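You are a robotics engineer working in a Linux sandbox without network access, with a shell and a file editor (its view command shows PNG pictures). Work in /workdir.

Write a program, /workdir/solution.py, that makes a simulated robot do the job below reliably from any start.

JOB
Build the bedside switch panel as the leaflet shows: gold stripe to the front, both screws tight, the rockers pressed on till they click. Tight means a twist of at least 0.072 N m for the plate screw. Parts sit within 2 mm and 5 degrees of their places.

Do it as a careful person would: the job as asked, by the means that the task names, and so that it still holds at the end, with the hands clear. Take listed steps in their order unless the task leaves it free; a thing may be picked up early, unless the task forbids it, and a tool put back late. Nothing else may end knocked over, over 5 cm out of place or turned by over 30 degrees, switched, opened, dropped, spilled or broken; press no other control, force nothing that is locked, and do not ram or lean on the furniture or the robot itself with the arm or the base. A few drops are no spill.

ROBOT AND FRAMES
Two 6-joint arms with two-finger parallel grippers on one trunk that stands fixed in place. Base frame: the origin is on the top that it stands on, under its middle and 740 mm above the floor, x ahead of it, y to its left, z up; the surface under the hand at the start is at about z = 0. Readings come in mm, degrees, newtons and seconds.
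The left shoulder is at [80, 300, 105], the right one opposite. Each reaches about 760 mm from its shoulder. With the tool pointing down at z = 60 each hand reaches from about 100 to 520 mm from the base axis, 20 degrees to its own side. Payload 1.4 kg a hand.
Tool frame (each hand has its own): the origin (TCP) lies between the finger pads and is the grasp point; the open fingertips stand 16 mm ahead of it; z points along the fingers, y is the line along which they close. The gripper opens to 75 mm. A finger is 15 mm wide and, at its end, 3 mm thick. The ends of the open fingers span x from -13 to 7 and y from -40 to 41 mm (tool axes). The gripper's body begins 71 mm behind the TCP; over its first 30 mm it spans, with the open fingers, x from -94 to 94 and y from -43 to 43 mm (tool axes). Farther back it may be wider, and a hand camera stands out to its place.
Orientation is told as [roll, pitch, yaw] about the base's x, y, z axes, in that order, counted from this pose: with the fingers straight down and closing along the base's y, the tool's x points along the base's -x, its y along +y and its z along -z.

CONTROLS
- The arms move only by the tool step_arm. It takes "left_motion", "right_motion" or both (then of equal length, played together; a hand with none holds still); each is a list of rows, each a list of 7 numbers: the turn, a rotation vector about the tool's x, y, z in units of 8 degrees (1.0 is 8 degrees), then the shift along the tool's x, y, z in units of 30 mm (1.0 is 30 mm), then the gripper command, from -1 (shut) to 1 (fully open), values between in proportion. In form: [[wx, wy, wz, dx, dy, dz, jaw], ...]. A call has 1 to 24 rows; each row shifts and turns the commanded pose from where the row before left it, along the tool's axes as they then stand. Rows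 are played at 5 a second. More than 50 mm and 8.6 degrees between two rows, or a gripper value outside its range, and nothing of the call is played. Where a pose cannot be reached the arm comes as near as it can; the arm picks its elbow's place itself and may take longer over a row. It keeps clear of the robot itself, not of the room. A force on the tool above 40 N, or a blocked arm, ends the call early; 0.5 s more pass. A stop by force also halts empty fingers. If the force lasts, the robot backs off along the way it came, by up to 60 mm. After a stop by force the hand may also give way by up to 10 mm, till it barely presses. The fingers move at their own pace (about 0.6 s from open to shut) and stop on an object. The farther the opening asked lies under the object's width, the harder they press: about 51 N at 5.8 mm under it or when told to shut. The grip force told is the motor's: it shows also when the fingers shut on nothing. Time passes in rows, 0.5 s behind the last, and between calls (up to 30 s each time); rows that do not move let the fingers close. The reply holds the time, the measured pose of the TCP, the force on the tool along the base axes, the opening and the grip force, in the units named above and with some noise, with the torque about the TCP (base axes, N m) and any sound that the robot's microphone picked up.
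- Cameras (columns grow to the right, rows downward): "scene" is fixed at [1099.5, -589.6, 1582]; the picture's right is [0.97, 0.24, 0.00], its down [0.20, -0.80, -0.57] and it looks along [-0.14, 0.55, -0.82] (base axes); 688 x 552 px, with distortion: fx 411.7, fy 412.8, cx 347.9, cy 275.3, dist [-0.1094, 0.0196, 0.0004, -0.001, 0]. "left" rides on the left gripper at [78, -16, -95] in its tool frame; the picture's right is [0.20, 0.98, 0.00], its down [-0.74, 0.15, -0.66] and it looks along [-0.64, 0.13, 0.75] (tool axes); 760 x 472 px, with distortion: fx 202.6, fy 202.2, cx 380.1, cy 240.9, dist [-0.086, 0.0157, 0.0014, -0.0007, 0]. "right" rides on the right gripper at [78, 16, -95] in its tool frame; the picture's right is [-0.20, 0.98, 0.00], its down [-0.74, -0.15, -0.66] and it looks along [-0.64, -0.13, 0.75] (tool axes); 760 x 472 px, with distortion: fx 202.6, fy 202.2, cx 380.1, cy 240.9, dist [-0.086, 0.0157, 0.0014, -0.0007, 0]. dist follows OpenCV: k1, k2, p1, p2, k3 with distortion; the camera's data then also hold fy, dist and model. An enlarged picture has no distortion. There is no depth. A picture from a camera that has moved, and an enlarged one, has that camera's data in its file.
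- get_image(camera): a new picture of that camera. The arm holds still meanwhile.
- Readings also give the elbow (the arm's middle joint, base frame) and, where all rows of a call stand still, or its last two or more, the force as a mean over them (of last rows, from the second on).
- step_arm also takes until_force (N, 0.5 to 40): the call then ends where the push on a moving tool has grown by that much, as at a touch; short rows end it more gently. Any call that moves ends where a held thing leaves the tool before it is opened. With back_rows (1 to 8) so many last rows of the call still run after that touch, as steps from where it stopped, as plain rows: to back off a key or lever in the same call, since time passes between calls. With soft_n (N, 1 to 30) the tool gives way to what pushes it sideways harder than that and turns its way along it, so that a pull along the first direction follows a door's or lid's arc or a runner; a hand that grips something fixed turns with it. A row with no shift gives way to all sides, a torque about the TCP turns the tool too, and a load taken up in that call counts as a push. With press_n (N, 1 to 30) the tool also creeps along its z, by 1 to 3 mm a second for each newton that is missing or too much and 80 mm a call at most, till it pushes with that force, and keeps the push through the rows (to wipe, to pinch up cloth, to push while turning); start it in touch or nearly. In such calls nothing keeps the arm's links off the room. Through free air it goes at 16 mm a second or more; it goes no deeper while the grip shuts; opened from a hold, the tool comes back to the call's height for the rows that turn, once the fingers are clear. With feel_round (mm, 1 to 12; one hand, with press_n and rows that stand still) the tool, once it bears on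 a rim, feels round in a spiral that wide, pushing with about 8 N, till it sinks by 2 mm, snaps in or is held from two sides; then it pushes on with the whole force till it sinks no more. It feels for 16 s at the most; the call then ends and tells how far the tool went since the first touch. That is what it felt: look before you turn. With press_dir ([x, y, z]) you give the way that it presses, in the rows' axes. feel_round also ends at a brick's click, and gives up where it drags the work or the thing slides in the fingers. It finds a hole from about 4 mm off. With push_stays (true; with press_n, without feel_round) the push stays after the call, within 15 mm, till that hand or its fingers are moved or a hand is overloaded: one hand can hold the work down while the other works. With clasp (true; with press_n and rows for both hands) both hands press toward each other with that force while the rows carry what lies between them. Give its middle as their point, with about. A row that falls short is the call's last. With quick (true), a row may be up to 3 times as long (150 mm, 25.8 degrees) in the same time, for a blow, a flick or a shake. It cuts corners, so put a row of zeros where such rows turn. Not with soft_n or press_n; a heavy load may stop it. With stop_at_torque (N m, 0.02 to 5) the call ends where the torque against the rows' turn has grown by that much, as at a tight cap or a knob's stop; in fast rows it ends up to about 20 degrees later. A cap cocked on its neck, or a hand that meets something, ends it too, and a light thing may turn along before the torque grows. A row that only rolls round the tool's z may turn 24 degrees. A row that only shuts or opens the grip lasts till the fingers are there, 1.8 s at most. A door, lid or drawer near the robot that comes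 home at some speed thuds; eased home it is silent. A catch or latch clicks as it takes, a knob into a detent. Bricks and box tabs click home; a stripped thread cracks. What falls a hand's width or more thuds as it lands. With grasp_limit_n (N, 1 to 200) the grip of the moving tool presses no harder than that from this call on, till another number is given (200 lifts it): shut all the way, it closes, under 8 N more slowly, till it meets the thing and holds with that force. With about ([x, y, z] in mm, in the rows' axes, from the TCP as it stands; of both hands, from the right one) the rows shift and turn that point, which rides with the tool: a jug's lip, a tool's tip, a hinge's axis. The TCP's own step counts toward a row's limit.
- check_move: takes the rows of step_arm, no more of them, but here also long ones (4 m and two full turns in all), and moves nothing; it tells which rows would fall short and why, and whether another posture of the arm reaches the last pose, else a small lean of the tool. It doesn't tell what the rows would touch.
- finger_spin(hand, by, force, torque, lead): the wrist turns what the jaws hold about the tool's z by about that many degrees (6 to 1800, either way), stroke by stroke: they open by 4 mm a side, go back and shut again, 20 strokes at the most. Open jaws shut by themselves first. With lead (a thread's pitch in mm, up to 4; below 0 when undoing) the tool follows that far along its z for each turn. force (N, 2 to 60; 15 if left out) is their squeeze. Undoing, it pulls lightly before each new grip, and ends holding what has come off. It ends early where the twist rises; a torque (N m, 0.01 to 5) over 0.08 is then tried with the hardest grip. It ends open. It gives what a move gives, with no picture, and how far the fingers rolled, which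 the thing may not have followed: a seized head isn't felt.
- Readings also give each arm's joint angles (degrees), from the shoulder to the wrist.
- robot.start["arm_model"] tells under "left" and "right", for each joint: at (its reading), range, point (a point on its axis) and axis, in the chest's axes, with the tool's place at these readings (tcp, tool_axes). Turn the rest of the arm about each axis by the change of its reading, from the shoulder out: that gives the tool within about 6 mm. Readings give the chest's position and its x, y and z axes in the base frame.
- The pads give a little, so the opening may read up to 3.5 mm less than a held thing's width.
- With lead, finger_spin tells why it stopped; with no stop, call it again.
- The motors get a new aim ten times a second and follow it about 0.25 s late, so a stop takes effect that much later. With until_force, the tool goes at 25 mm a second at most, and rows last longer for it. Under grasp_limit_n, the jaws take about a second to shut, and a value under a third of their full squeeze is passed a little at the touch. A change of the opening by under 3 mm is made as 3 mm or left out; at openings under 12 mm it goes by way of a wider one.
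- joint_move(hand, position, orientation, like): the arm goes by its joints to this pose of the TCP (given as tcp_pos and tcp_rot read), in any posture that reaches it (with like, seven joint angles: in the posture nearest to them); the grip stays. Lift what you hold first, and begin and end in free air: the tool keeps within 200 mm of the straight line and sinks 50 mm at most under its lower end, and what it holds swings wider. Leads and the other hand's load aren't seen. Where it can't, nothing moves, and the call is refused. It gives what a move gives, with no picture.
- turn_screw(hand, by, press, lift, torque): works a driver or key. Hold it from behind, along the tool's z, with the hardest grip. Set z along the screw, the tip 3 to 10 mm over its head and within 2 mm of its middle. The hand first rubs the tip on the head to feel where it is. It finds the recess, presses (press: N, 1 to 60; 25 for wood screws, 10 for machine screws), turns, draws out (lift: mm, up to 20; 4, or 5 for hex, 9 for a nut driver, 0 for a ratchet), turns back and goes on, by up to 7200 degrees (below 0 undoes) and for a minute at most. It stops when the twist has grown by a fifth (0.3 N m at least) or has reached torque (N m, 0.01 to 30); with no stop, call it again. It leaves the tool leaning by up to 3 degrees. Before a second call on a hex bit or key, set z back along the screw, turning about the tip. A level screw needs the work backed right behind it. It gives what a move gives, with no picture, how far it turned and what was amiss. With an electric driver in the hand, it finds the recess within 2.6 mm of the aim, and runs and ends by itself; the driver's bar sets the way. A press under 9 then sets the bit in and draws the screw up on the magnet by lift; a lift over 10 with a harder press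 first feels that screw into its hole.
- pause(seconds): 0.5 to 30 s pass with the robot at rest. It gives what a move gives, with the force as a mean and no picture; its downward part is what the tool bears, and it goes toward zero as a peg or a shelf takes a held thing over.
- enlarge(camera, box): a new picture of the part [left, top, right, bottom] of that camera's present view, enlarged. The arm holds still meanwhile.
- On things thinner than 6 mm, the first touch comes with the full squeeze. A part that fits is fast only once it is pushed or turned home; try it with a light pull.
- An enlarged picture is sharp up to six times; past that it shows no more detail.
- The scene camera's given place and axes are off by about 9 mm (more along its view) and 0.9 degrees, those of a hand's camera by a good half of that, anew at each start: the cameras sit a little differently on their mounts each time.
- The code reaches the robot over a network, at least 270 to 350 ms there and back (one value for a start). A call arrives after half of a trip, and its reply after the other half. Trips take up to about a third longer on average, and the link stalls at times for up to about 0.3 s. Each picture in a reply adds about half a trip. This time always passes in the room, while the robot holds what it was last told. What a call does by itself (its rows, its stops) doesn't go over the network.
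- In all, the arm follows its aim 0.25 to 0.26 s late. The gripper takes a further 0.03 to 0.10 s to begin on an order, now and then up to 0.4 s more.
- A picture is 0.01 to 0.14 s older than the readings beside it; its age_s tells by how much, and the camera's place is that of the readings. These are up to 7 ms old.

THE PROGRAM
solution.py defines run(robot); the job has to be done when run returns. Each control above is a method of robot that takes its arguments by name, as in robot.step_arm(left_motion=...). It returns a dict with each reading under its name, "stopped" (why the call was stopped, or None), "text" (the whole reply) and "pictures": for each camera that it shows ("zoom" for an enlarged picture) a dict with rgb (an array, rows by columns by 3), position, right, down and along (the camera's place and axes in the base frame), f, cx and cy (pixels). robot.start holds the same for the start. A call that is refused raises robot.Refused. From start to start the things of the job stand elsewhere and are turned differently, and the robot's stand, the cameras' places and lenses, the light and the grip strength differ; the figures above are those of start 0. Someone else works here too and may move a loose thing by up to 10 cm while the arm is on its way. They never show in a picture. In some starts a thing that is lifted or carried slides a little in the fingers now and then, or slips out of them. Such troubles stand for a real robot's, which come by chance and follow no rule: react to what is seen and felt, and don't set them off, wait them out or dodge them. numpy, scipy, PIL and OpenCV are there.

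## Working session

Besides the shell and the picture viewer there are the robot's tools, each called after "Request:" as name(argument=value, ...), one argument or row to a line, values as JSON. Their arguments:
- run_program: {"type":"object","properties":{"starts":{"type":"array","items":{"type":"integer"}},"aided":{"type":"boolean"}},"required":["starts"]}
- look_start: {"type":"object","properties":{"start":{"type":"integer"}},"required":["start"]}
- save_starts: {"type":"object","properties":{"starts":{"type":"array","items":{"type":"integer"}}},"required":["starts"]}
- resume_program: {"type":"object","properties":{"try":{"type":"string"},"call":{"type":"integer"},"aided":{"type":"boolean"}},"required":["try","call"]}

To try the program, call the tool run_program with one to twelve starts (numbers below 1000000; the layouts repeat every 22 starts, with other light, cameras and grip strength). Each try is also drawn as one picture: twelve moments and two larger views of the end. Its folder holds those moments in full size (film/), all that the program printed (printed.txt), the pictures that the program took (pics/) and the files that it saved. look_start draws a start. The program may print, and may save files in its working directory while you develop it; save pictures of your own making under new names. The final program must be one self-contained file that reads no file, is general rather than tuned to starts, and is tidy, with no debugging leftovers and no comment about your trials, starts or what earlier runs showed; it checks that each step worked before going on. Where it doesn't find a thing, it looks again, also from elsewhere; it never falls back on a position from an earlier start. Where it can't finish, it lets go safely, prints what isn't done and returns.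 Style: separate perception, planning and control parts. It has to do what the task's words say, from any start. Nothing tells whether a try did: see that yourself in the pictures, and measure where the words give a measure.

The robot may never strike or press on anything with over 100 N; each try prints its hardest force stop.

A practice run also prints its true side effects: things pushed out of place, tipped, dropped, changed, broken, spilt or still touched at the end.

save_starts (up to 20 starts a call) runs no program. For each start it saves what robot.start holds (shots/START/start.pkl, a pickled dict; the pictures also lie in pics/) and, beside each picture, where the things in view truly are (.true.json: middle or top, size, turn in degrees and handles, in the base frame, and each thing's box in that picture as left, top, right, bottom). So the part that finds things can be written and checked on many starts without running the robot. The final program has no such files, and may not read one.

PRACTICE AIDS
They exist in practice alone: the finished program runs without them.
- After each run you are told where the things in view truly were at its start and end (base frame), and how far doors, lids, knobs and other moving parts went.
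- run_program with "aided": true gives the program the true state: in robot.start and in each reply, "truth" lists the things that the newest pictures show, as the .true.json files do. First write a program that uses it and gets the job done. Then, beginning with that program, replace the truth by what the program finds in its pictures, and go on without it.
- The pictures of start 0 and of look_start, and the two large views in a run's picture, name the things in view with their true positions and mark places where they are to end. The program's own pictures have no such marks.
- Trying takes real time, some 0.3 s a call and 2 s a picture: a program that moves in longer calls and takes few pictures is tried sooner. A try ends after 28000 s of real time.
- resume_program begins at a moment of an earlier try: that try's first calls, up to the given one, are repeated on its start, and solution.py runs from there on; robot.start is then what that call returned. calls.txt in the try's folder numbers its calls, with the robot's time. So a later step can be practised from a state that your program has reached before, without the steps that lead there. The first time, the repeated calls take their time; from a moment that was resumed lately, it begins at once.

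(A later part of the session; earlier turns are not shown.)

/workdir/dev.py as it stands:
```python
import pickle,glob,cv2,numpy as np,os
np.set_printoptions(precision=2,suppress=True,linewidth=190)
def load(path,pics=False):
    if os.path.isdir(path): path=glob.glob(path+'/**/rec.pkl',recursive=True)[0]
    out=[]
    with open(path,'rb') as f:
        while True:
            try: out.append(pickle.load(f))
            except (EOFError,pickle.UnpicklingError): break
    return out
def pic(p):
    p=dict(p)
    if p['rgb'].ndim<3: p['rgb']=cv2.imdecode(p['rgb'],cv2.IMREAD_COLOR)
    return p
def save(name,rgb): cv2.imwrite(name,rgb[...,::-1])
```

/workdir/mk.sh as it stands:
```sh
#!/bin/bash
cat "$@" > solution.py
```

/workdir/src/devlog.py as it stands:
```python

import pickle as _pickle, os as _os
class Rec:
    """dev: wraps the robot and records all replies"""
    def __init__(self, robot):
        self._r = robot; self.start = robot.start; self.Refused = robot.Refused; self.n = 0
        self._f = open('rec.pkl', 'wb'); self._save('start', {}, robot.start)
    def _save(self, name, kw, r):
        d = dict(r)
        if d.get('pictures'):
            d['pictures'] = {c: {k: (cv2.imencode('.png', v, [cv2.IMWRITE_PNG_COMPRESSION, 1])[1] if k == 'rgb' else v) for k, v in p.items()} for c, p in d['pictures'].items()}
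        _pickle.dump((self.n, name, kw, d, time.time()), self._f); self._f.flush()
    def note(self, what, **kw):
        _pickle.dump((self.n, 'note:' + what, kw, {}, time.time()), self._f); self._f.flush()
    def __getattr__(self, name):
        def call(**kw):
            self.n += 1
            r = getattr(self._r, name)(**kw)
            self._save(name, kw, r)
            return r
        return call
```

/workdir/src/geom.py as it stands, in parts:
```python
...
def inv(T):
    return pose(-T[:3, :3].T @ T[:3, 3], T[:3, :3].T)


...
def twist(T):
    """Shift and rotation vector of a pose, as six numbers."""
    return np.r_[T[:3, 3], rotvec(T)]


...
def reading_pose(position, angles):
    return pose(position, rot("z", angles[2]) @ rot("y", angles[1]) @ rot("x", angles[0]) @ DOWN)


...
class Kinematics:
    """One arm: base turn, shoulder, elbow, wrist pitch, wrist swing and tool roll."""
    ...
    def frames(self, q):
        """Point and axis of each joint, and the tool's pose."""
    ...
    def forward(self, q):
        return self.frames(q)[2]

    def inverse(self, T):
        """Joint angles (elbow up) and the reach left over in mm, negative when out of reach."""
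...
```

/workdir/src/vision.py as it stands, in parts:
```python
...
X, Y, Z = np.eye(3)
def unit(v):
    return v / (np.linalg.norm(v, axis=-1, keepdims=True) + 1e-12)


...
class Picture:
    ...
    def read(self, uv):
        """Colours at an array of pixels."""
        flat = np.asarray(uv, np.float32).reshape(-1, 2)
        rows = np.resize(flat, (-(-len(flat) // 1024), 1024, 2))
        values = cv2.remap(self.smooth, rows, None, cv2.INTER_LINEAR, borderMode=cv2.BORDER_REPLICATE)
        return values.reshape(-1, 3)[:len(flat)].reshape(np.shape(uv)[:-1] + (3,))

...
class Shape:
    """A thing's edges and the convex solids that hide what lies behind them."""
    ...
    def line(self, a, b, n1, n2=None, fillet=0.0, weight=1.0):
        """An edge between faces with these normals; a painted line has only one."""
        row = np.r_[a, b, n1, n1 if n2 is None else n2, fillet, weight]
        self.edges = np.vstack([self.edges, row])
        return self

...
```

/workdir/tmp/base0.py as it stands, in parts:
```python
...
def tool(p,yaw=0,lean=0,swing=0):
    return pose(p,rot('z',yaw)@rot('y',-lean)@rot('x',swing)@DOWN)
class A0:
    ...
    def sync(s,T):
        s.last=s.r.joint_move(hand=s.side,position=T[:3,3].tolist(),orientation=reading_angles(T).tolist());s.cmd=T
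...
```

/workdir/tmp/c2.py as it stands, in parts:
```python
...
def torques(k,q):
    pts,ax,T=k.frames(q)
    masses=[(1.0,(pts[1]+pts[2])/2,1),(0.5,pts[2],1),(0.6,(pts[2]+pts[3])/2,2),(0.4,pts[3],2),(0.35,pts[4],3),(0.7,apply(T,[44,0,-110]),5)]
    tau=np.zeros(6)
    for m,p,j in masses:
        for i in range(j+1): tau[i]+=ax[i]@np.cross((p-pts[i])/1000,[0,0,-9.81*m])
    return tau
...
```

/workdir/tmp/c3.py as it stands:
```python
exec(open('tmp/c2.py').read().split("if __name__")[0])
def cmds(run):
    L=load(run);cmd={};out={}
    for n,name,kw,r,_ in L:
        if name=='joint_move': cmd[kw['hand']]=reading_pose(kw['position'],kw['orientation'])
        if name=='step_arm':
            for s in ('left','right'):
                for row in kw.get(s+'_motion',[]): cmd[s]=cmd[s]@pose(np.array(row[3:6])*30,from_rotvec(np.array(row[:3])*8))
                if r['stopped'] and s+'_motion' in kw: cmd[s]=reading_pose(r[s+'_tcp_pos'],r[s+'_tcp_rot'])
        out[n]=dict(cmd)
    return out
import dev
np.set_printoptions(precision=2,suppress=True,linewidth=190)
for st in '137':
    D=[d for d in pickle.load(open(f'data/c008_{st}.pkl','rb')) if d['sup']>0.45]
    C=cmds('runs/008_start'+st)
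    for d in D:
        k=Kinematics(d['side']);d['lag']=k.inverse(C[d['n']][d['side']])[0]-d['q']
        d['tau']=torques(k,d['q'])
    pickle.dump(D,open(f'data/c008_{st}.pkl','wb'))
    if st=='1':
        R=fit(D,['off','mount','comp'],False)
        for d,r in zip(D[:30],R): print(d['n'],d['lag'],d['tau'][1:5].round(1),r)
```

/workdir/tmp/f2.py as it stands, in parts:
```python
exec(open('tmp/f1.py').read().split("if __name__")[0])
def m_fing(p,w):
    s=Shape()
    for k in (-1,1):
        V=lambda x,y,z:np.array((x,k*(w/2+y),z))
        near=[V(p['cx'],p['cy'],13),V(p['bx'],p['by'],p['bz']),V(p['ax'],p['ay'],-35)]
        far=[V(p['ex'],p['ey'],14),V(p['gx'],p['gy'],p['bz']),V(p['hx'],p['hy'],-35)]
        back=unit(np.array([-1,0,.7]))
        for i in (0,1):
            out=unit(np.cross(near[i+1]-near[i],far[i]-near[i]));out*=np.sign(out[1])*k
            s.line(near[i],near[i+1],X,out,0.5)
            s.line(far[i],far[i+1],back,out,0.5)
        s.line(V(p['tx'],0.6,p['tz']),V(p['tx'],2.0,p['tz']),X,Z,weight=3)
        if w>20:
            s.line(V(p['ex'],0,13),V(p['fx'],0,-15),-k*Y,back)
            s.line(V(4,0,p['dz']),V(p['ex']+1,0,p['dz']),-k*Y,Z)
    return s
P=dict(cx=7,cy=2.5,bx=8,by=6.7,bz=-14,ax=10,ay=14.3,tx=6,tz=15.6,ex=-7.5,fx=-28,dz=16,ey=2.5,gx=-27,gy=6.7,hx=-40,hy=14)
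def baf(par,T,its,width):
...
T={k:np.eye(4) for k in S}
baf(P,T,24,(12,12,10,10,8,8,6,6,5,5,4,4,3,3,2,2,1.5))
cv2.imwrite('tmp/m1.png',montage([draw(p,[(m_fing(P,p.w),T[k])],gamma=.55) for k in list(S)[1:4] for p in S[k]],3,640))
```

View /workdir/tmp/m1.png

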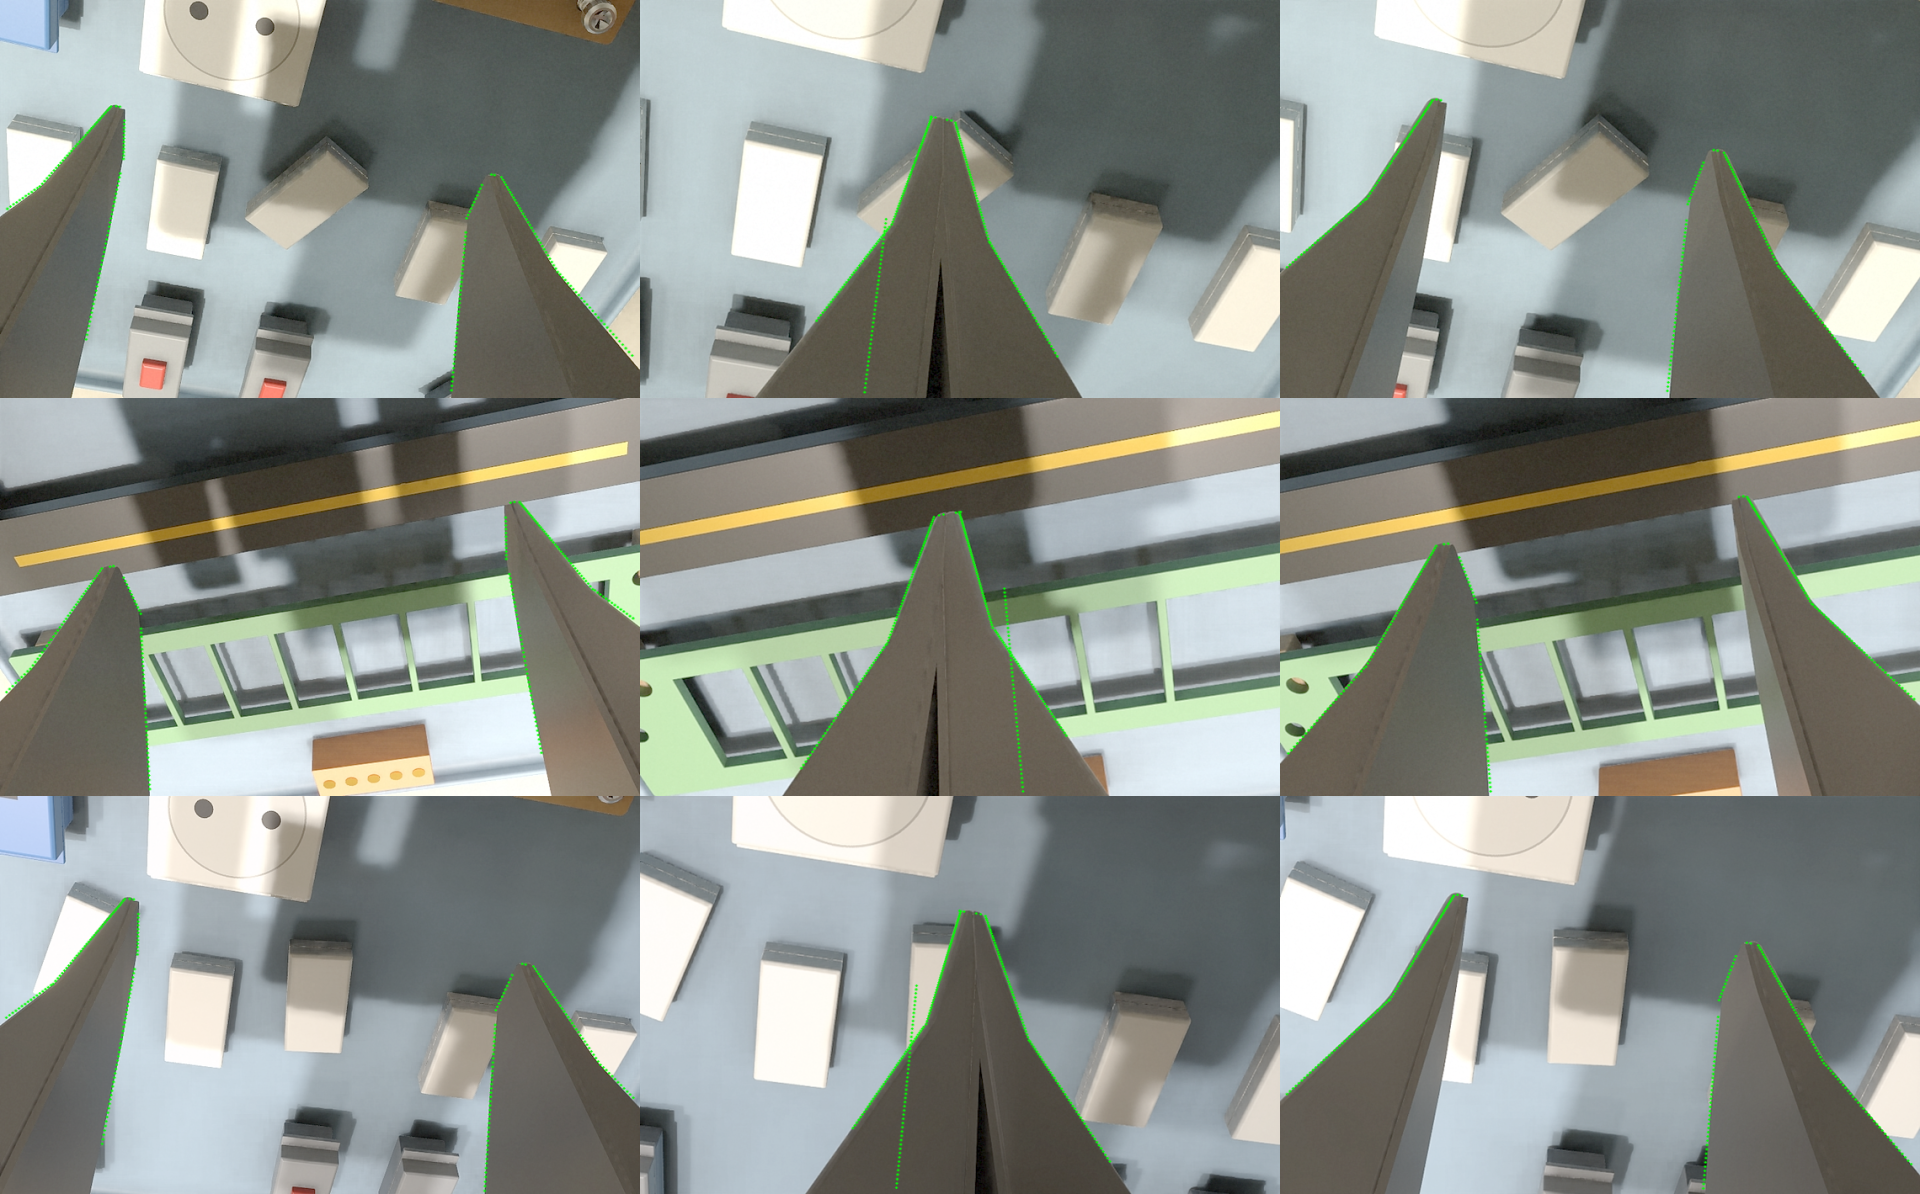

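```bash
cd /workdir && ./py - <<'E'
s=open('tmp/f2.py').read()
a=s.index('def m_fing');b=s.index('def baf')
new='''def m_fing(p,w):
    s=Shape()
    w=w+(p['w75'] if w>60 else p['w0'] if w<10 else 0)
    for k in (-1,1):
        V=lambda x,y,z:np.array((x,k*(w/2+y),z))
        near=[V(p['cx'],p['cy'],12),V(p['bx'],p['by'],p['bz']),V(p['ax'],p['ay'],-35)]
        for i in (0,1):
            out=unit(np.cross(near[i+1]-near[i],X));out*=np.sign(out[1])*k
            s.line(near[i],near[i+1],X,unit(out-0.5*X),p['fil'])
        s.line(V(p['tx'],0.6,p['tz']),V(p['tx'],2.0,p['tz']),X,Z,weight=3)
        if w>20:
            s.line(V(p['ex'],p['iy'],13),V(p['fx'],p['jy'],-15),-k*Y,unit(np.array([-1,0,.7])))
            s.line(V(4,p['iy'],p['dz']),V(p['ex']+1,p['iy'],p['dz']),-k*Y,Z)
    return s
P=dict(cx=7,cy=2.5,bx=8,by=6.7,bz=-14,ax=10,ay=14.3,tx=6,tz=15.6,ex=-7.5,fx=-28,dz=16,fil=1,w75=0,w0=0,iy=0,jy=0)
'''
s=s[:a]+new+s[b:]
s=s.replace("baf(P,T,24,(12,12,10,10,8,8,6,6,5,5,4,4,3,3,2,2,1.5))","baf(P,T,40,(12,12,10,10,8,8,6,6,6,6,5,5,5,5,4,4,4,4,3,3,3,3,3,3,2,2,2,2,2,2,1.5))")
open('tmp/f2.py','w').write(s)
E
./py tmp/f2.py
```

```text
cx=6.01(0.43) cy=3.92(0.16) bx=6.00(0.43) by=8.10(0.14) bz=-11.57(0.33) ax=5.95(0.47) ay=17.84(0.27) tx=6.26(0.42) tz=15.59(0.29) ex=-8.62(0.59) fx=-32.97(0.91) dz=15.88(0.28) fil=1.53(0.40) w75=0.31(0.13) w0=-2.88(0.21) iy=0.23(0.10) jy=0.99(0.16) [0.8  0.82 0.79 0.83 0.87 0.82 0.82 0.8  0.82 0.83 0.86 0.8  0.81 0.76 0.79 0.76 0.82 0.83]
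('1', 'right') [-0.1   0.12 -1.57 -0.11 -0.01 -0.29]
('1', 'left') [-0.52 -0.85 -0.58 -0.15 -0.07 -0.44]
('3', 'right') [-0.22  0.89  1.35 -0.1   0.04  0.41]
('3', 'left') [ 0.47 -0.76  1.06 -0.12  0.04 -0.21]
('7', 'right') [-0.28 -0.19 -0.14 -0.02 -0.05 -0.67]
('7', 'left') [-0.28 -0.27 -0.64  0.01  0.02 -0.09]
```

```bash
cd /workdir
cat > tmp/e6.py <<'E'
def run(robot):
    robot=Rec(robot);rng=np.random.default_rng(1)
    A={s:A0(robot,s) for s in ('left','right')}
    Q={'left':np.array([10,45,50,72,90,20.]),'right':np.array([0,25,75,78,90,-30.])}
    for s,a in A.items():
        a.sync(a.cmd);a.line(tool((400,a.k.sign*293,150),0,10));a.line(a.k.forward(Q[s]))
    def play(dq,tag,**note):
        kw={}
        for s,a in A.items():
            rows=[]
            for d in dq:
                T=a.k.forward(Q[s]+d);v=twist(inv(a.cmd)@T);a.cmd=T
                rows.append([float(x) for x in (*(v[3:]/8),*(v[:3]/30),1)])
            kw[s+'_motion']=rows
        r=robot.step_arm(**kw);robot.note(tag,dq=np.array(dq),**note)
        if r['stopped']: print(r['stopped'])
    B=np.array([.45,1.3,1.2,1.2,1.2,1.2])
    for k in range(16):
        d=rng.choice([-1,1],6);c=rng.uniform(-.3,.3,6)
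        play([c-d*(B+1)]*2+[c+d*(B-1+t) for t in (0,.25,.5,.75,1,1)],'slide',c=c,d=d)
        play([c]*2,'centre',c=c,d=d)
    for k in range(12):
        d=rng.choice([-1,1],6);c=rng.uniform(-.3,.3,6)
        play([c-d*(B+1)]*2+[c+d*B]*3,'step',c=c,d=d)
    for amps in (np.linspace(2,.8,10),np.linspace(2.4,.6,20),np.repeat(np.linspace(1.6,.7,10),2)):
      for k in range(10):
        c=rng.uniform(-.6,.6,6);d=rng.choice([-1,1],6)
        sg=(-1.)**(np.arange(len(amps))//(2 if amps[0]==amps[1] else 1))
        play([c+d*B*a*g for a,g in zip(amps,sg)]+[c],'dither',c=c,d=d)
    for n in (1,2):
      for x in (1.0,1.2,1.4,1.6,1.9,2.2):
        for d in (1,1,-1,-1):
            play([B*x*d]*n+[B*0],'pulse',n=n,x=x,d=d)
E
./mk.sh src/geom.py src/vision.py src/devlog.py tmp/base0.py tmp/e6.py; ./py - <<'E'
exec(open('solution.py').read())
print(Kinematics('left').forward(np.array([10,45,50,72,90,20.]))[:3,3],Kinematics('right').forward(np.array([0,25,75,78,90,-30.]))[:3,3])
E
```

```text
[519.99255506 203.60986198  86.65265536] [ 413.57245515 -322.          119.32645227]
```

Request:
run_program(
  starts=[1,3,6],
)

```text
start 1: the program crashed; ended at 74 s after 41 calls; force stops 0; side effects: none; picture: runs/010_start1/film.png
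truly, at the start (base frame, mm): wall box middle [504.0, 17.0, 24.0], turned 52.0 degrees; grid frame middle [515.0, -316.0, 17.0], turned 90.0 degrees; switch module middle [563.0, 211.0, 19.0], turned 90.0 degrees; switch module middle [563.0, 263.0, 19.0], turned 90.0 degrees; cover plate middle [403.0, -316.0, 18.0], turned 90.0 degrees; switch module middle [563.0, 315.0, 19.0], turned 90.0 degrees; switch module middle [581.0, 418.0, 19.0], turned -30.0 degrees; switch module middle [469.0, 481.0, 15.0], turned -89.0 degrees; terminal block middle [580.0, -316.0, 14.0], turned 90.0 degrees; telephone jack module middle [400.0, 207.0, 17.0], turned 90.0 degrees; socket module middle [400.0, 270.0, 17.0], turned 90.0 degrees; switch rocker middle [487.0, 211.0, 10.0], turned 90.0 degrees; switch rocker middle [487.0, 419.0, 10.0], turned 90.0 degrees; switch rocker middle [487.0, 263.0, 10.0], turned 90.0 degrees; switch rocker middle [471.0, 308.0, 10.0], turned 59.0 degrees; switch rocker middle [487.0, 367.0, 10.0], turned 90.0 degrees
truly, at the end (base frame, mm): wall box middle [504.0, 17.0, 24.0], turned 52.0 degrees; grid frame middle [515.0, -316.0, 17.0], turned 90.0 degrees; switch module middle [563.0, 211.0, 19.0], turned 90.0 degrees; switch module middle [563.0, 263.0, 19.0], turned 90.0 degrees; cover plate middle [403.0, -316.0, 18.0], turned 90.0 degrees; switch module middle [563.0, 315.0, 19.0], turned 90.0 degrees; switch module middle [581.0, 418.0, 19.0], turned -30.0 degrees; switch module middle [469.0, 481.0, 15.0], turned -89.0 degrees; terminal block middle [580.0, -316.0, 14.0], turned 90.0 degrees; telephone jack module middle [400.0, 207.0, 17.0], turned 90.0 degrees; socket module middle [400.0, 270.0, 17.0], turned 90.0 degrees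; switch rocker middle [487.0, 211.0, 10.0], turned 90.0 degrees; switch rocker middle [487.0, 419.0, 10.0], turned 90.0 degrees; switch rocker middle [487.0, 263.0, 10.0], turned 90.0 degrees; switch rocker middle [471.0, 308.0, 10.0], turned 59.0 degrees; switch rocker middle [487.0, 367.0, 10.0], turned 90.0 degrees
Traceback (most recent call last):
  File "solution.py", line 577, in run
    play([c-d*(B+1)]*2+[c+d*B]*3,'step',c=c,d=d)
    ~~~~^^^^^^^^^^^^^^^^^^^^^^^^^^^^^^^^^^^^^^^^
  File "solution.py", line 568, in play
    r=robot.step_arm(**kw);robot.note(tag,dq=np.array(dq),**note)
  File "solution.py", line 506, in call
    r = getattr(self._r, name)(**kw)
Refused: row 1 steps farther than a row can; nothing moved

start 3: the program crashed; ended at 75 s after 41 calls; force stops 0; side effects: none; picture: runs/010_start3/film.png
truly, at the start (base frame, mm): wall box middle [487.0, -8.0, 24.0], turned 146.0 degrees; grid frame middle [504.0, -301.0, 17.0], turned 92.0 degrees; switch module middle [563.0, 211.0, 19.0], turned 90.0 degrees; switch module middle [585.0, 489.0, 15.0], turned -64.0 degrees; cover plate middle [392.0, -304.0, 18.0], turned 92.0 degrees; switch module middle [563.0, 315.0, 19.0], turned 90.0 degrees; switch module middle [563.0, 367.0, 19.0], turned 90.0 degrees; switch module middle [563.0, 419.0, 19.0], turned 90.0 degrees; terminal block middle [569.0, -299.0, 14.0], turned 92.0 degrees; telephone jack module middle [400.0, 207.0, 17.0], turned 90.0 degrees; socket module middle [400.0, 270.0, 17.0], turned 90.0 degrees; switch rocker middle [467.0, 221.0, 10.0], turned 72.0 degrees; switch rocker middle [487.0, 419.0, 10.0], turned 90.0 degrees; switch rocker middle [487.0, 263.0, 10.0], turned 90.0 degrees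; switch rocker middle [473.0, 306.0, 10.0], turned -84.0 degrees; switch rocker middle [487.0, 367.0, 10.0], turned 90.0 degrees
truly, at the end (base frame, mm): wall box middle [487.0, -8.0, 24.0], turned 146.0 degrees; grid frame middle [504.0, -301.0, 17.0], turned 92.0 degrees; switch module middle [563.0, 211.0, 19.0], turned 90.0 degrees; switch module middle [585.0, 489.0, 15.0], turned -64.0 degrees; cover plate middle [392.0, -304.0, 18.0], turned 92.0 degrees; switch module middle [563.0, 315.0, 19.0], turned 90.0 degrees; switch module middle [563.0, 367.0, 19.0], turned 90.0 degrees; switch module middle [563.0, 419.0, 19.0], turned 90.0 degrees; terminal block middle [569.0, -299.0, 14.0], turned 92.0 degrees; telephone jack module middle [400.0, 207.0, 17.0], turned 90.0 degrees; socket module middle [400.0, 270.0, 17.0], turned 90.0 degrees; switch rocker middle [467.0, 221.0, 10.0], turned 72.0 degrees; switch rocker middle [487.0, 419.0, 10.0], turned 90.0 degrees; switch rocker middle [487.0, 263.0, 10.0], turned 90.0 degrees; switch rocker middle [473.0, 306.0, 10.0], turned -84.0 degrees; switch rocker middle [487.0, 367.0, 10.0], turned 90.0 degrees
Traceback (most recent call last):
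  File "solution.py", line 577, in run
    play([c-d*(B+1)]*2+[c+d*B]*3,'step',c=c,d=d)
    ~~~~^^^^^^^^^^^^^^^^^^^^^^^^^^^^^^^^^^^^^^^^
  File "solution.py", line 568, in play
    r=robot.step_arm(**kw);robot.note(tag,dq=np.array(dq),**note)
  File "solution.py", line 506, in call
    r = getattr(self._r, name)(**kw)
Refused: row 1 steps farther than a row can; nothing moved

start 6: the program crashed; ended at 74 s after 41 calls; force stops 0; side effects: none; picture: runs/010_start6/film.png
truly, at the start (base frame, mm): wall box middle [477.0, -7.0, 24.0], turned -161.0 degrees; grid frame middle [508.0, -304.0, 17.0], turned 89.0 degrees; switch module middle [563.0, 211.0, 19.0], turned 90.0 degrees; switch module middle [563.0, 263.0, 19.0], turned 90.0 degrees; cover plate middle [396.0, -303.0, 18.0], turned 89.0 degrees; switch module middle [563.0, 315.0, 19.0], turned 90.0 degrees; switch module middle [563.0, 367.0, 19.0], turned 90.0 degrees; switch module middle [532.0, 478.0, 15.0], turned 100.0 degrees; terminal block middle [573.0, -305.0, 14.0], turned 89.0 degrees; telephone jack module middle [400.0, 207.0, 17.0], turned 90.0 degrees; socket module middle [400.0, 270.0, 17.0], turned 90.0 degrees; switch rocker middle [487.0, 211.0, 10.0], turned 90.0 degrees; switch rocker middle [487.0, 419.0, 10.0], turned 90.0 degrees; switch rocker middle [487.0, 263.0, 10.0], turned 90.0 degrees; switch rocker middle [487.0, 315.0, 10.0], turned 90.0 degrees; switch rocker middle [487.0, 367.0, 10.0], turned 90.0 degrees
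truly, at the end (base frame, mm): wall box middle [477.0, -7.0, 24.0], turned -161.0 degrees; grid frame middle [508.0, -304.0, 17.0], turned 89.0 degrees; switch module middle [563.0, 211.0, 19.0], turned 90.0 degrees; switch module middle [563.0, 263.0, 19.0], turned 90.0 degrees; cover plate middle [396.0, -303.0, 18.0], turned 89.0 degrees; switch module middle [563.0, 315.0, 19.0], turned 90.0 degrees; switch module middle [563.0, 367.0, 19.0], turned 90.0 degrees; switch module middle [532.0, 478.0, 15.0], turned 100.0 degrees; terminal block middle [573.0, -305.0, 14.0], turned 89.0 degrees; telephone jack module middle [400.0, 207.0, 17.0], turned 90.0 degrees; socket module middle [400.0, 270.0, 17.0], turned 90.0 degrees; switch rocker middle [487.0, 211.0, 10.0], turned 90.0 degrees; switch rocker middle [487.0, 419.0, 10.0], turned 90.0 degrees; switch rocker middle [487.0, 263.0, 10.0], turned 90.0 degrees; switch rocker middle [487.0, 315.0, 10.0], turned 90.0 degrees; switch rocker middle [487.0, 367.0, 10.0], turned 90.0 degrees
Traceback (most recent call last):
  File "solution.py", line 577, in run
    play([c-d*(B+1)]*2+[c+d*B]*3,'step',c=c,d=d)
    ~~~~^^^^^^^^^^^^^^^^^^^^^^^^^^^^^^^^^^^^^^^^
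  File "solution.py", line 568, in play
    r=robot.step_arm(**kw);robot.note(tag,dq=np.array(dq),**note)
  File "solution.py", line 506, in call
    r = getattr(self._r, name)(**kw)
Refused: row 1 steps farther than a row can; nothing moved
```

```bash
cd /workdir && cat > tmp/a6.py <<'E'
from dev import *
Q={'left':np.array([10,45,50,72,90,20.]),'right':np.array([0,25,75,78,90,-30.])}
for st in '136':
  L=load('runs/010_start'+st)
  for s in Q:
    R=[(L[i][1][5:],L[i][2],np.delete(L[i-1][3][s+'_joint angles'],2)-Q[s]) for i in range(len(L)) if L[i][1].startswith('note')]
    print('START',st,s)
    for tag in ('slide','step','centre'):
        E=np.array([q-k['c'] for t,k,q in R if t==tag]);D=np.array([k['d'] for t,k,q in R if t==tag])
        g=[];b=[];sd=[]
        for j in range(6):
            A=np.c_[np.ones(len(E)),D[:,j]];x=np.linalg.lstsq(A,E[:,j],rcond=None)[0];g.append(x[0]);b.append(x[1]);sd.append((E[:,j]-A@x).std())
        print('  ',tag,'g',np.array(g),'over',np.array(b),'sd',np.array(sd))
    E=np.array([q-k['c'] for t,k,q in R if t=='dither']);D=np.array([k['d'] for t,k,q in R if t=='dither'])
    for i in range(3): print('   dither',i,'g',E[10*i:10*i+10].mean(0),'sd',E[10*i:10*i+10].std(0))
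    if st=='1' and s=='left':
      for i,(t,k,q) in enumerate(R):
        if t=='pulse' and i%2==0: print('      ',k['n'],k['x'],k['d'],q-R[i-1][2],R[i+1][2]-q)
E
./py tmp/a6.py
```

```text
START 1 left
   slide g [-0.04  0.1   0.4  -0.13  0.04 -0.01] over [ 0.07 -0.12  0.64  0.53  0.38  0.53] sd [0.06 0.2  0.52 0.33 0.09 0.1 ]
   step g [ 0.03 -0.16  0.59 -0.14  0.21 -0.03] over [ 0.03 -0.16  0.38  0.46  0.21  0.35] sd [0.08 0.09 0.   0.   0.15 0.  ]
   centre g [-0.05  0.09  0.24 -0.06  0.03  0.  ] over [-0.07 -0.17  0.52  0.47  0.25  0.43] sd [0.04 0.19 0.48 0.28 0.08 0.1 ]
   dither 0 g nan sd nan
   dither 1 g nan sd nan
   dither 2 g nan sd nan
START 1 right
   slide g [-0.07  0.2   0.15 -0.03 -0.03 -0.01] over [-0.1  -0.07  0.3   0.36  0.38  0.42] sd [0.1  0.17 0.18 0.15 0.1  0.12]
   step g [ 0.01 -0.06  0.79 -0.14  0.18  0.02] over [ 0.01 -0.06  0.98  0.76  0.18  0.4 ] sd [0.07 0.51 0.   0.   0.   0.  ]
   centre g [-0.06  0.24  0.13 -0.02 -0.02 -0.03] over [-0.16 -0.13  0.25  0.31  0.23  0.36] sd [0.07 0.15 0.19 0.16 0.09 0.1 ]
   dither 0 g nan sd nan
   dither 1 g nan sd nan
   dither 2 g nan sd nan
START 3 left
   slide g [ 0.    0.35 -0.2   0.13  0.03 -0.02] over [ 0.11 -0.26  1.08  0.31  0.42  0.37] sd [0.08 0.21 0.33 0.33 0.13 0.13]
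   step g [-0.07 -0.06  0.09 -0.19  0.21 -0.33] over [-0.07 -0.06  0.78  0.31  0.21  0.25] sd [0.18 0.19 0.   0.   0.05 0.  ]
   centre g [ 0.01  0.31 -0.03  0.08  0.04 -0.02] over [-0.02 -0.31  0.79  0.29  0.29  0.27] sd [0.08 0.29 0.41 0.38 0.12 0.12]
   dither 0 g nan sd nan
   dither 1 g nan sd nan
   dither 2 g nan sd nan
START 3 right
   slide g [ 0.    0.21  0.14 -0.02  0.06  0.03] over [ 0.03 -0.06  0.42  0.36  0.48  0.39] sd [0.08 0.13 0.2  0.16 0.14 0.13]
   step g [ 0.03  0.16 -0.11  0.06  0.33  0.12] over [ 0.03  0.16 -0.02  0.16  0.33  0.5 ] sd [0.02 0.24 0.   0.   0.   0.  ]
   centre g [-0.01  0.22  0.16 -0.06  0.05  0.03] over [-0.1  -0.11  0.4   0.28  0.34  0.32] sd [0.07 0.11 0.21 0.15 0.12 0.12]
   dither 0 g nan sd nan
   dither 1 g nan sd nan
   dither 2 g nan sd nan
START 6 left
   slide g [-0.07  0.22  0.14  0.02 -0.02 -0.06] over [ 0.02 -0.22  0.78  0.33  0.27  0.32] sd [0.06 0.27 0.39 0.26 0.09 0.1 ]
   step g [ 0.01  0.11  0.09  0.36  0.13 -0.08] over [0.01 0.11 0.78 0.26 0.13 0.4 ] sd [0.03 0.04 0.   0.   0.   0.  ]
   centre g [-0.04  0.24  0.06  0.01 -0.03 -0.06] over [-0.09 -0.26  0.6   0.35  0.13  0.22] sd [0.07 0.26 0.26 0.2  0.1  0.1 ]
   dither 0 g nan sd nan
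   dither 1 g nan sd nan
   dither 2 g nan sd nan
START 6 right
   slide g [0.02 0.24 0.22 0.   0.02 0.  ] over [ 0.04 -0.11  0.38  0.44  0.36  0.43] sd [0.07 0.19 0.24 0.18 0.09 0.1 ]
   step g [ 0.06  0.11  0.49 -0.14  0.21  0.27] over [0.06 0.11 0.48 0.46 0.21 0.65] sd [0.07 0.14 0.   0.   0.15 0.  ]
   centre g [ 0.02  0.23  0.22 -0.03  0.05  0.02] over [-0.03 -0.12  0.34  0.34  0.21  0.37] sd [0.07 0.19 0.21 0.16 0.08 0.13]
   dither 0 g nan sd nan
   dither 1 g nan sd nan
   dither 2 g nan sd nan/workdir/tmp/a6.py:15: RuntimeWarning: Mean of empty slice.
  for i in range(3): print('   dither',i,'g',E[10*i:10*i+10].mean(0),'sd',E[10*i:10*i+10].std(0))
numpy/_core/_methods.py:144: RuntimeWarning: invalid value encountered in scalar divide
  ret = ret.dtype.type(ret / rcount)
numpy/_core/_methods.py:222: RuntimeWarning: Degrees of freedom <= 0 for slice
  ret = _var(a, axis=axis, dtype=dtype, out=out, ddof=ddof,
numpy/_core/_methods.py:180: RuntimeWarning: invalid value encountered in divide
  arrmean = um.true_divide(arrmean, div, out=arrmean,
numpy/_core/_methods.py:214: RuntimeWarning: invalid value encountered in scalar divide
  ret = ret.dtype.type(ret / rcount)
```

```bash
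cd /workdir && ./py - <<'E'
s=open('tmp/e6.py').read()
a=s.index("    B=np.array")
s=s[:a]+'''    B=np.array([.45,1.3,1.0,1.0,1.0,1.0])
    def signs():
        d=rng.choice([-1,1],6);d[2]=-d[1];d[3]=d[1];return d
    for k in range(12):
        d=signs();c=rng.uniform(-.3,.3,6)
        play([c,c-d*(B+1),c-d*(B+1),c-d]+[c+d*(B-1+t) for t in (0,.2,.4,.6,.7,.8,.9,.95,1)],'slide',c=c,d=d)
    for amps in (np.linspace(1.8,.8,10),np.linspace(1.8,.6,20),np.repeat(np.linspace(1.5,.7,10),2)):
      for k in range(10):
        c=rng.uniform(-.6,.6,6);d=signs()
        sg=(-1.)**(np.arange(len(amps))//(2 if amps[0]==amps[1] else 1))
        play([c+d*B*a*g for a,g in zip(amps,sg)]+[c],'dither',c=c,d=d)
    for n in (1,2):
      for x in (1.0,1.2,1.4,1.6,1.8):
        for d in (1,1,-1,-1):
            play([B*x*d*np.array([1,1,-1,1,1,1])]*n+[B*0],'pulse',n=n,x=x,d=d)
'''
s=s.replace("r=robot.step_arm(**kw)","r=robot.step_arm(**kw,quick=False)").replace(",quick=False","")
open('tmp/e6.py','w').write(s)
E
./mk.sh src/geom.py src/vision.py src/devlog.py tmp/base0.py tmp/e6.py; sed -i "s/010_start/011_start/; s/('slide','step','centre')/('slide',)/; s/'136'/'13'/" tmp/a6.py
```

```text
(no output)
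```

Request:
run_program(
  starts=[1,3],
)

```text
start 1: the program ran to its end; ended at 239 s after 88 calls; force stops 0; side effects: none; picture: runs/011_start1/film.png
truly, at the start (base frame, mm): wall box middle [504.0, 17.0, 24.0], turned 52.0 degrees; grid frame middle [515.0, -316.0, 17.0], turned 90.0 degrees; switch module middle [563.0, 211.0, 19.0], turned 90.0 degrees; switch module middle [563.0, 263.0, 19.0], turned 90.0 degrees; cover plate middle [403.0, -316.0, 18.0], turned 90.0 degrees; switch module middle [563.0, 315.0, 19.0], turned 90.0 degrees; switch module middle [581.0, 418.0, 19.0], turned -30.0 degrees; switch module middle [469.0, 481.0, 15.0], turned -89.0 degrees; terminal block middle [580.0, -316.0, 14.0], turned 90.0 degrees; telephone jack module middle [400.0, 207.0, 17.0], turned 90.0 degrees; socket module middle [400.0, 270.0, 17.0], turned 90.0 degrees; switch rocker middle [487.0, 211.0, 10.0], turned 90.0 degrees; switch rocker middle [487.0, 419.0, 10.0], turned 90.0 degrees; switch rocker middle [487.0, 263.0, 10.0], turned 90.0 degrees; switch rocker middle [471.0, 308.0, 10.0], turned 59.0 degrees; switch rocker middle [487.0, 367.0, 10.0], turned 90.0 degrees
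truly, at the end (base frame, mm): wall box middle [504.0, 17.0, 24.0], turned 52.0 degrees; grid frame middle [515.0, -316.0, 17.0], turned 90.0 degrees; switch module middle [563.0, 211.0, 19.0], turned 90.0 degrees; switch module middle [563.0, 263.0, 19.0], turned 90.0 degrees; cover plate middle [403.0, -316.0, 18.0], turned 90.0 degrees; switch module middle [563.0, 315.0, 19.0], turned 90.0 degrees; switch module middle [581.0, 418.0, 19.0], turned -30.0 degrees; switch module middle [469.0, 481.0, 15.0], turned -89.0 degrees; terminal block middle [580.0, -316.0, 14.0], turned 90.0 degrees; telephone jack module middle [400.0, 207.0, 17.0], turned 90.0 degrees; socket module middle [400.0, 270.0, 17.0], turned 90.0 degrees; switch rocker middle [487.0, 211.0, 10.0], turned 90.0 degrees; switch rocker middle [487.0, 419.0, 10.0], turned 90.0 degrees; switch rocker middle [487.0, 263.0, 10.0], turned 90.0 degrees; switch rocker middle [471.0, 308.0, 10.0], turned 59.0 degrees; switch rocker middle [487.0, 367.0, 10.0], turned 90.0 degrees

start 3: the program ran to its end; ended at 242 s after 88 calls; force stops 0; side effects: none; picture: runs/011_start3/film.png
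truly, at the start (base frame, mm): wall box middle [487.0, -8.0, 24.0], turned 146.0 degrees; grid frame middle [504.0, -301.0, 17.0], turned 92.0 degrees; switch module middle [563.0, 211.0, 19.0], turned 90.0 degrees; switch module middle [585.0, 489.0, 15.0], turned -64.0 degrees; cover plate middle [392.0, -304.0, 18.0], turned 92.0 degrees; switch module middle [563.0, 315.0, 19.0], turned 90.0 degrees; switch module middle [563.0, 367.0, 19.0], turned 90.0 degrees; switch module middle [563.0, 419.0, 19.0], turned 90.0 degrees; terminal block middle [569.0, -299.0, 14.0], turned 92.0 degrees; telephone jack module middle [400.0, 207.0, 17.0], turned 90.0 degrees; socket module middle [400.0, 270.0, 17.0], turned 90.0 degrees; switch rocker middle [467.0, 221.0, 10.0], turned 72.0 degrees; switch rocker middle [487.0, 419.0, 10.0], turned 90.0 degrees; switch rocker middle [487.0, 263.0, 10.0], turned 90.0 degrees; switch rocker middle [473.0, 306.0, 10.0], turned -84.0 degrees; switch rocker middle [487.0, 367.0, 10.0], turned 90.0 degrees
truly, at the end (base frame, mm): wall box middle [487.0, -8.0, 24.0], turned 146.0 degrees; grid frame middle [504.0, -301.0, 17.0], turned 92.0 degrees; switch module middle [563.0, 211.0, 19.0], turned 90.0 degrees; switch module middle [585.0, 489.0, 15.0], turned -64.0 degrees; cover plate middle [392.0, -304.0, 18.0], turned 92.0 degrees; switch module middle [563.0, 315.0, 19.0], turned 90.0 degrees; switch module middle [563.0, 367.0, 19.0], turned 90.0 degrees; switch module middle [563.0, 419.0, 19.0], turned 90.0 degrees; terminal block middle [569.0, -299.0, 14.0], turned 92.0 degrees; telephone jack module middle [400.0, 207.0, 17.0], turned 90.0 degrees; socket module middle [400.0, 270.0, 17.0], turned 90.0 degrees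; switch rocker middle [467.0, 221.0, 10.0], turned 72.0 degrees; switch rocker middle [487.0, 419.0, 10.0], turned 90.0 degrees; switch rocker middle [487.0, 263.0, 10.0], turned 90.0 degrees; switch rocker middle [473.0, 306.0, 10.0], turned -84.0 degrees; switch rocker middle [487.0, 367.0, 10.0], turned 90.0 degrees
```

```bash
cd /workdir && ./py tmp/a6.py
```

```text
START 1 left
   slide g [ 0.08  0.33 -0.09  0.19  0.07  0.06] over [ 0.07 -0.22  0.47  0.29  0.15  0.26] sd [0.06 0.15 0.29 0.21 0.13 0.1 ]
   dither 0 g [ 0.01  0.26  0.51 -0.2   0.05  0.06] sd [0.14 0.29 0.27 0.18 0.17 0.16]
   dither 1 g [ 0.08  0.3   0.16 -0.02  0.08  0.06] sd [0.16 0.3  0.28 0.11 0.2  0.12]
   dither 2 g [ 0.    0.4  -0.03 -0.06  0.01 -0.01] sd [0.05 0.26 0.44 0.27 0.05 0.09]
       1 1.0 1 [0.  0.  0.7 0.  0.  0. ] [ 0.   0.  -0.4  0.2  0.   0.1]
       1 1.0 -1 [-0.1 -0.1  0.7 -0.4  0.  -0.1] [ 0.   0.1 -0.1  0.   0.   0. ]
       1 1.2 1 [ 0.1  0.  -0.2  0.2  0.2  0.1] [-0.1  0.   0.1  0.  -0.1  0. ]
       1 1.2 -1 [ 0.   0.   0.  -0.2  0.   0. ] [ 0.   0.   0.3 -0.2  0.  -0.1]
       1 1.4 1 [ 0.1  0.  -0.5  0.5  0.1  0.3] [ 0.   0.  -0.2  0.1  0.1  0. ]
       1 1.4 -1 [-0.1  0.   0.1 -0.3  0.  -0.3] [-0.1  0.   0.2 -0.2 -0.2 -0.1]
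       1 1.6 1 [ 0.1  0.1 -0.4  0.4  0.3  0.3] [ 0.1  0.2 -0.6  0.4  0.1  0.1]
       1 1.6 -1 [-0.1 -0.1  0.6 -0.3 -0.3 -0.3] [-0.1  0.   0.4 -0.4 -0.1 -0.3]
       1 1.8 1 [ 0.1  0.1 -1.   0.7  0.3  0.5] [0.1 0.  0.  0.1 0.1 0.2]
       1 1.8 -1 [-0.1 -0.1  1.3 -0.8 -0.3 -0.6] [-0.1  0.   0.1 -0.2 -0.2 -0.1]
       2 1.0 1 [ 0.   0.  -0.2  0.2  0.3  0.4] [ 0.2  0.  -0.8  0.5  0.   0. ]
       2 1.0 -1 [ 0.   0.   0.5 -0.2 -0.1  0. ] [-0.1  0.   0.   0.   0.   0. ]
       2 1.2 1 [ 0.   0.1 -0.9  0.4  0.2  0.3] [0.  0.  0.3 0.  0.1 0. ]
       2 1.2 -1 [ 0.   0.   1.2 -1.  -0.2 -0.6] [-0.1  0.  -0.2  0.  -0.2  0. ]
       2 1.4 1 [ 0.1  0.5 -2.   1.2  0.5  0.6] [-0.1  0.   0.6 -0.1  0.1  0. ]
       2 1.4 -1 [ 0.  -0.2  1.7 -1.1 -0.6 -0.8] [ 0.   0.  -0.6  0.1  0.   0. ]
       2 1.6 1 [ 0.1  0.6 -2.3  1.7  0.6  0.9] [ 0.   0.   0.5 -0.1  0.1  0.1]
       2 1.6 -1 [ 0.  -0.4  1.5 -1.4 -0.9 -1.2] [ 0.1 -0.2  0.2 -0.2  0.   0. ]
       2 1.8 1 [ 0.2  0.6 -1.   1.4  0.9  1.5] [ 0.   0.2 -0.7  0.4  0.1  0. ]
       2 1.8 -1 [-0.3 -1.7  2.  -2.  -1.  -1.4] [ 0.   0.  -0.1  0.2 -0.1  0. ]
START 1 right
   slide g [-0.08  0.23  0.18 -0.04 -0.01 -0.02] over [-0.08 -0.16 -0.18  0.02  0.1   0.19] sd [0.08 0.09 0.12 0.1  0.15 0.13]
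   dither 0 g [-0.1   0.08  0.5  -0.22 -0.11 -0.14] sd [0.13 0.28 0.15 0.18 0.16 0.2 ]
   dither 1 g [-0.11  0.05  0.53 -0.24 -0.14 -0.15] sd [0.19 0.23 0.2  0.2  0.21 0.17]
   dither 2 g [-0.29  0.03  0.64 -0.3  -0.13 -0.19] sd [0.1  0.1  0.1  0.07 0.06 0.1 ]
START 3 left
   slide g [ 0.05  0.43 -0.15  0.13  0.06  0.05] over [ 0.03 -0.41  0.53  0.25  0.23  0.18] sd [0.04 0.24 0.48 0.21 0.16 0.17]
   dither 0 g [ 0.03  0.4  -0.06  0.12  0.05  0.07] sd [0.12 0.28 0.29 0.2  0.16 0.21]
   dither 1 g [ 0.08  0.5   0.18 -0.02  0.05  0.05] sd [0.16 0.26 0.27 0.21 0.13 0.17]
   dither 2 g [ 0.01  0.5  -0.13  0.16  0.07  0.01] sd [0.07 0.24 0.49 0.29 0.08 0.11]
START 3 right
   slide g [-0.1   0.23  0.16 -0.01 -0.08 -0.1 ] over [-0.06 -0.2   0.    0.04  0.24  0.22] sd [0.1  0.16 0.19 0.13 0.11 0.13]
   dither 0 g [-0.08  0.07  0.42 -0.19 -0.09 -0.08] sd [0.12 0.28 0.12 0.18 0.18 0.17]
   dither 1 g [-0.13  0.1   0.46 -0.17 -0.14 -0.13] sd [0.17 0.22 0.23 0.15 0.14 0.16]
   dither 2 g [-0.22  0.05  0.71 -0.35 -0.15 -0.19] sd [0.06 0.14 0.17 0.13 0.08 0.1 ]
```

```bash
cd /workdir && cat > tmp/a7.py <<'E'
exec(open('tmp/c3.py').read().split("import dev")[0])
for run in ['runs/008_start1','runs/008_start3','runs/008_start7','runs/011_start1','runs/005_start1']:
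  L=load(run);C=cmds(run)
  for s in ('left','right'):
    k=Kinematics(s);A=[];Y=[];G=[]
    for n,name,kw,r,_ in L:
        if name=='step_arm' and s+'_motion' in kw and not r['stopped']:
            q=k.inverse(reading_pose(r[s+'_tcp_pos'],r[s+'_tcp_rot']))[0];lag=k.inverse(C[n][s])[0]-q
            P,ax,T=k.frames(q)
            tau=[ax[i]@(np.cross((T[:3,3]-P[i])/1000,r[s+'_wrist_force'])+r[s+'_torque']) for i in range(6)]
            A.append(lag);Y.append(tau);G.append(torques(k,q))
    if len(A)<10: continue
    A=np.array(A);Y=np.array(Y);G=np.array(G);o=[]
    for j in range(6):
        M=np.c_[np.radians(A[:,j]),np.ones(len(A))];x=np.linalg.lstsq(M,Y[:,j],rcond=None)[0];o.append((*x,(Y[:,j]-M@x).std(),Y[:,j].std()))
    print(run,s,len(A));print(np.array(o).T)
E
./py tmp/a7.py
```

```text
runs/008_start1 left 29
[[-22.97  20.42 -51.43  32.27  -1.77  -2.  ]
 [  0.02   0.25  -0.1   -0.04   0.02  -0.01]
 [  0.28   0.26   0.59   0.73   0.1    0.11]
 [  0.3    0.51   1.16   0.91   0.11   0.12]]
runs/008_start1 right 34
[[-22.04  17.57 -63.44  17.9   -1.18  -3.58]
 [ -0.01   0.22   0.07   0.24   0.01   0.  ]
 [  0.36   0.48   0.52   0.86   0.11   0.12]
 [  0.39   0.6    1.18   0.91   0.11   0.14]]
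runs/008_start3 left 30
[[-34.94  18.1  -58.89  37.67   0.11  -0.26]
 [  0.05   0.2    0.22   0.19   0.03  -0.01]
 [  0.28   0.24   0.51   0.72   0.1    0.15]
 [  0.32   0.5    1.21   0.96   0.1    0.15]]
runs/008_start3 right 29
[[-26.03  17.35 -48.56   9.27  -0.66  -2.47]
 [  0.06   0.02  -0.11  -0.03   0.01   0.04]
 [  0.37   0.26   0.74   0.9    0.11   0.12]
 [  0.4    0.44   1.11   0.92   0.11   0.13]]
runs/008_start7 left 28
[[-23.01  16.66 -47.16  13.05  -4.01  -1.46]
 [  0.06   0.14  -0.46  -0.01   0.05  -0.03]
 [  0.2    0.37   0.51   0.65   0.08   0.08]
 [  0.23   0.49   0.99   0.68   0.09   0.08]]
runs/008_start7 right 29
[[-39.06  17.97 -55.59  26.2    3.42  -2.6 ]
 [  0.05   0.21   0.04   0.07   0.01   0.  ]
 [  0.25   0.33   0.46   0.79   0.08   0.1 ]
 [  0.39   0.53   1.17   0.87   0.1    0.11]]
runs/011_start1 left 84
[[-27.58  15.17 -42.19  49.18   0.58  -3.32]
 [  0.03   0.19   0.03   0.05  -0.02   0.  ]
 [  0.23   0.44   0.6    0.46   0.09   0.05]
 [  0.25   0.47   0.74   0.62   0.09   0.05]]
runs/011_start1 right 84
[[-12.72  13.96 -50.23  40.68   1.53  -4.45]
 [  0.08   0.02  -0.5   -0.22  -0.03   0.02]
 [  0.22   0.21   0.36   0.29   0.12   0.05]
 [  0.23   0.26   0.58   0.43   0.12   0.06]]
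runs/005_start1 right 219
[[-17.39  16.61 -47.77  35.86   1.07  -3.05]
 [  0.01   0.07   0.05   0.14  -0.03   0.  ]
 [  0.18   0.27   0.3    0.26   0.1    0.03]
 [  0.2    0.34   0.72   0.48   0.1    0.04]]
```

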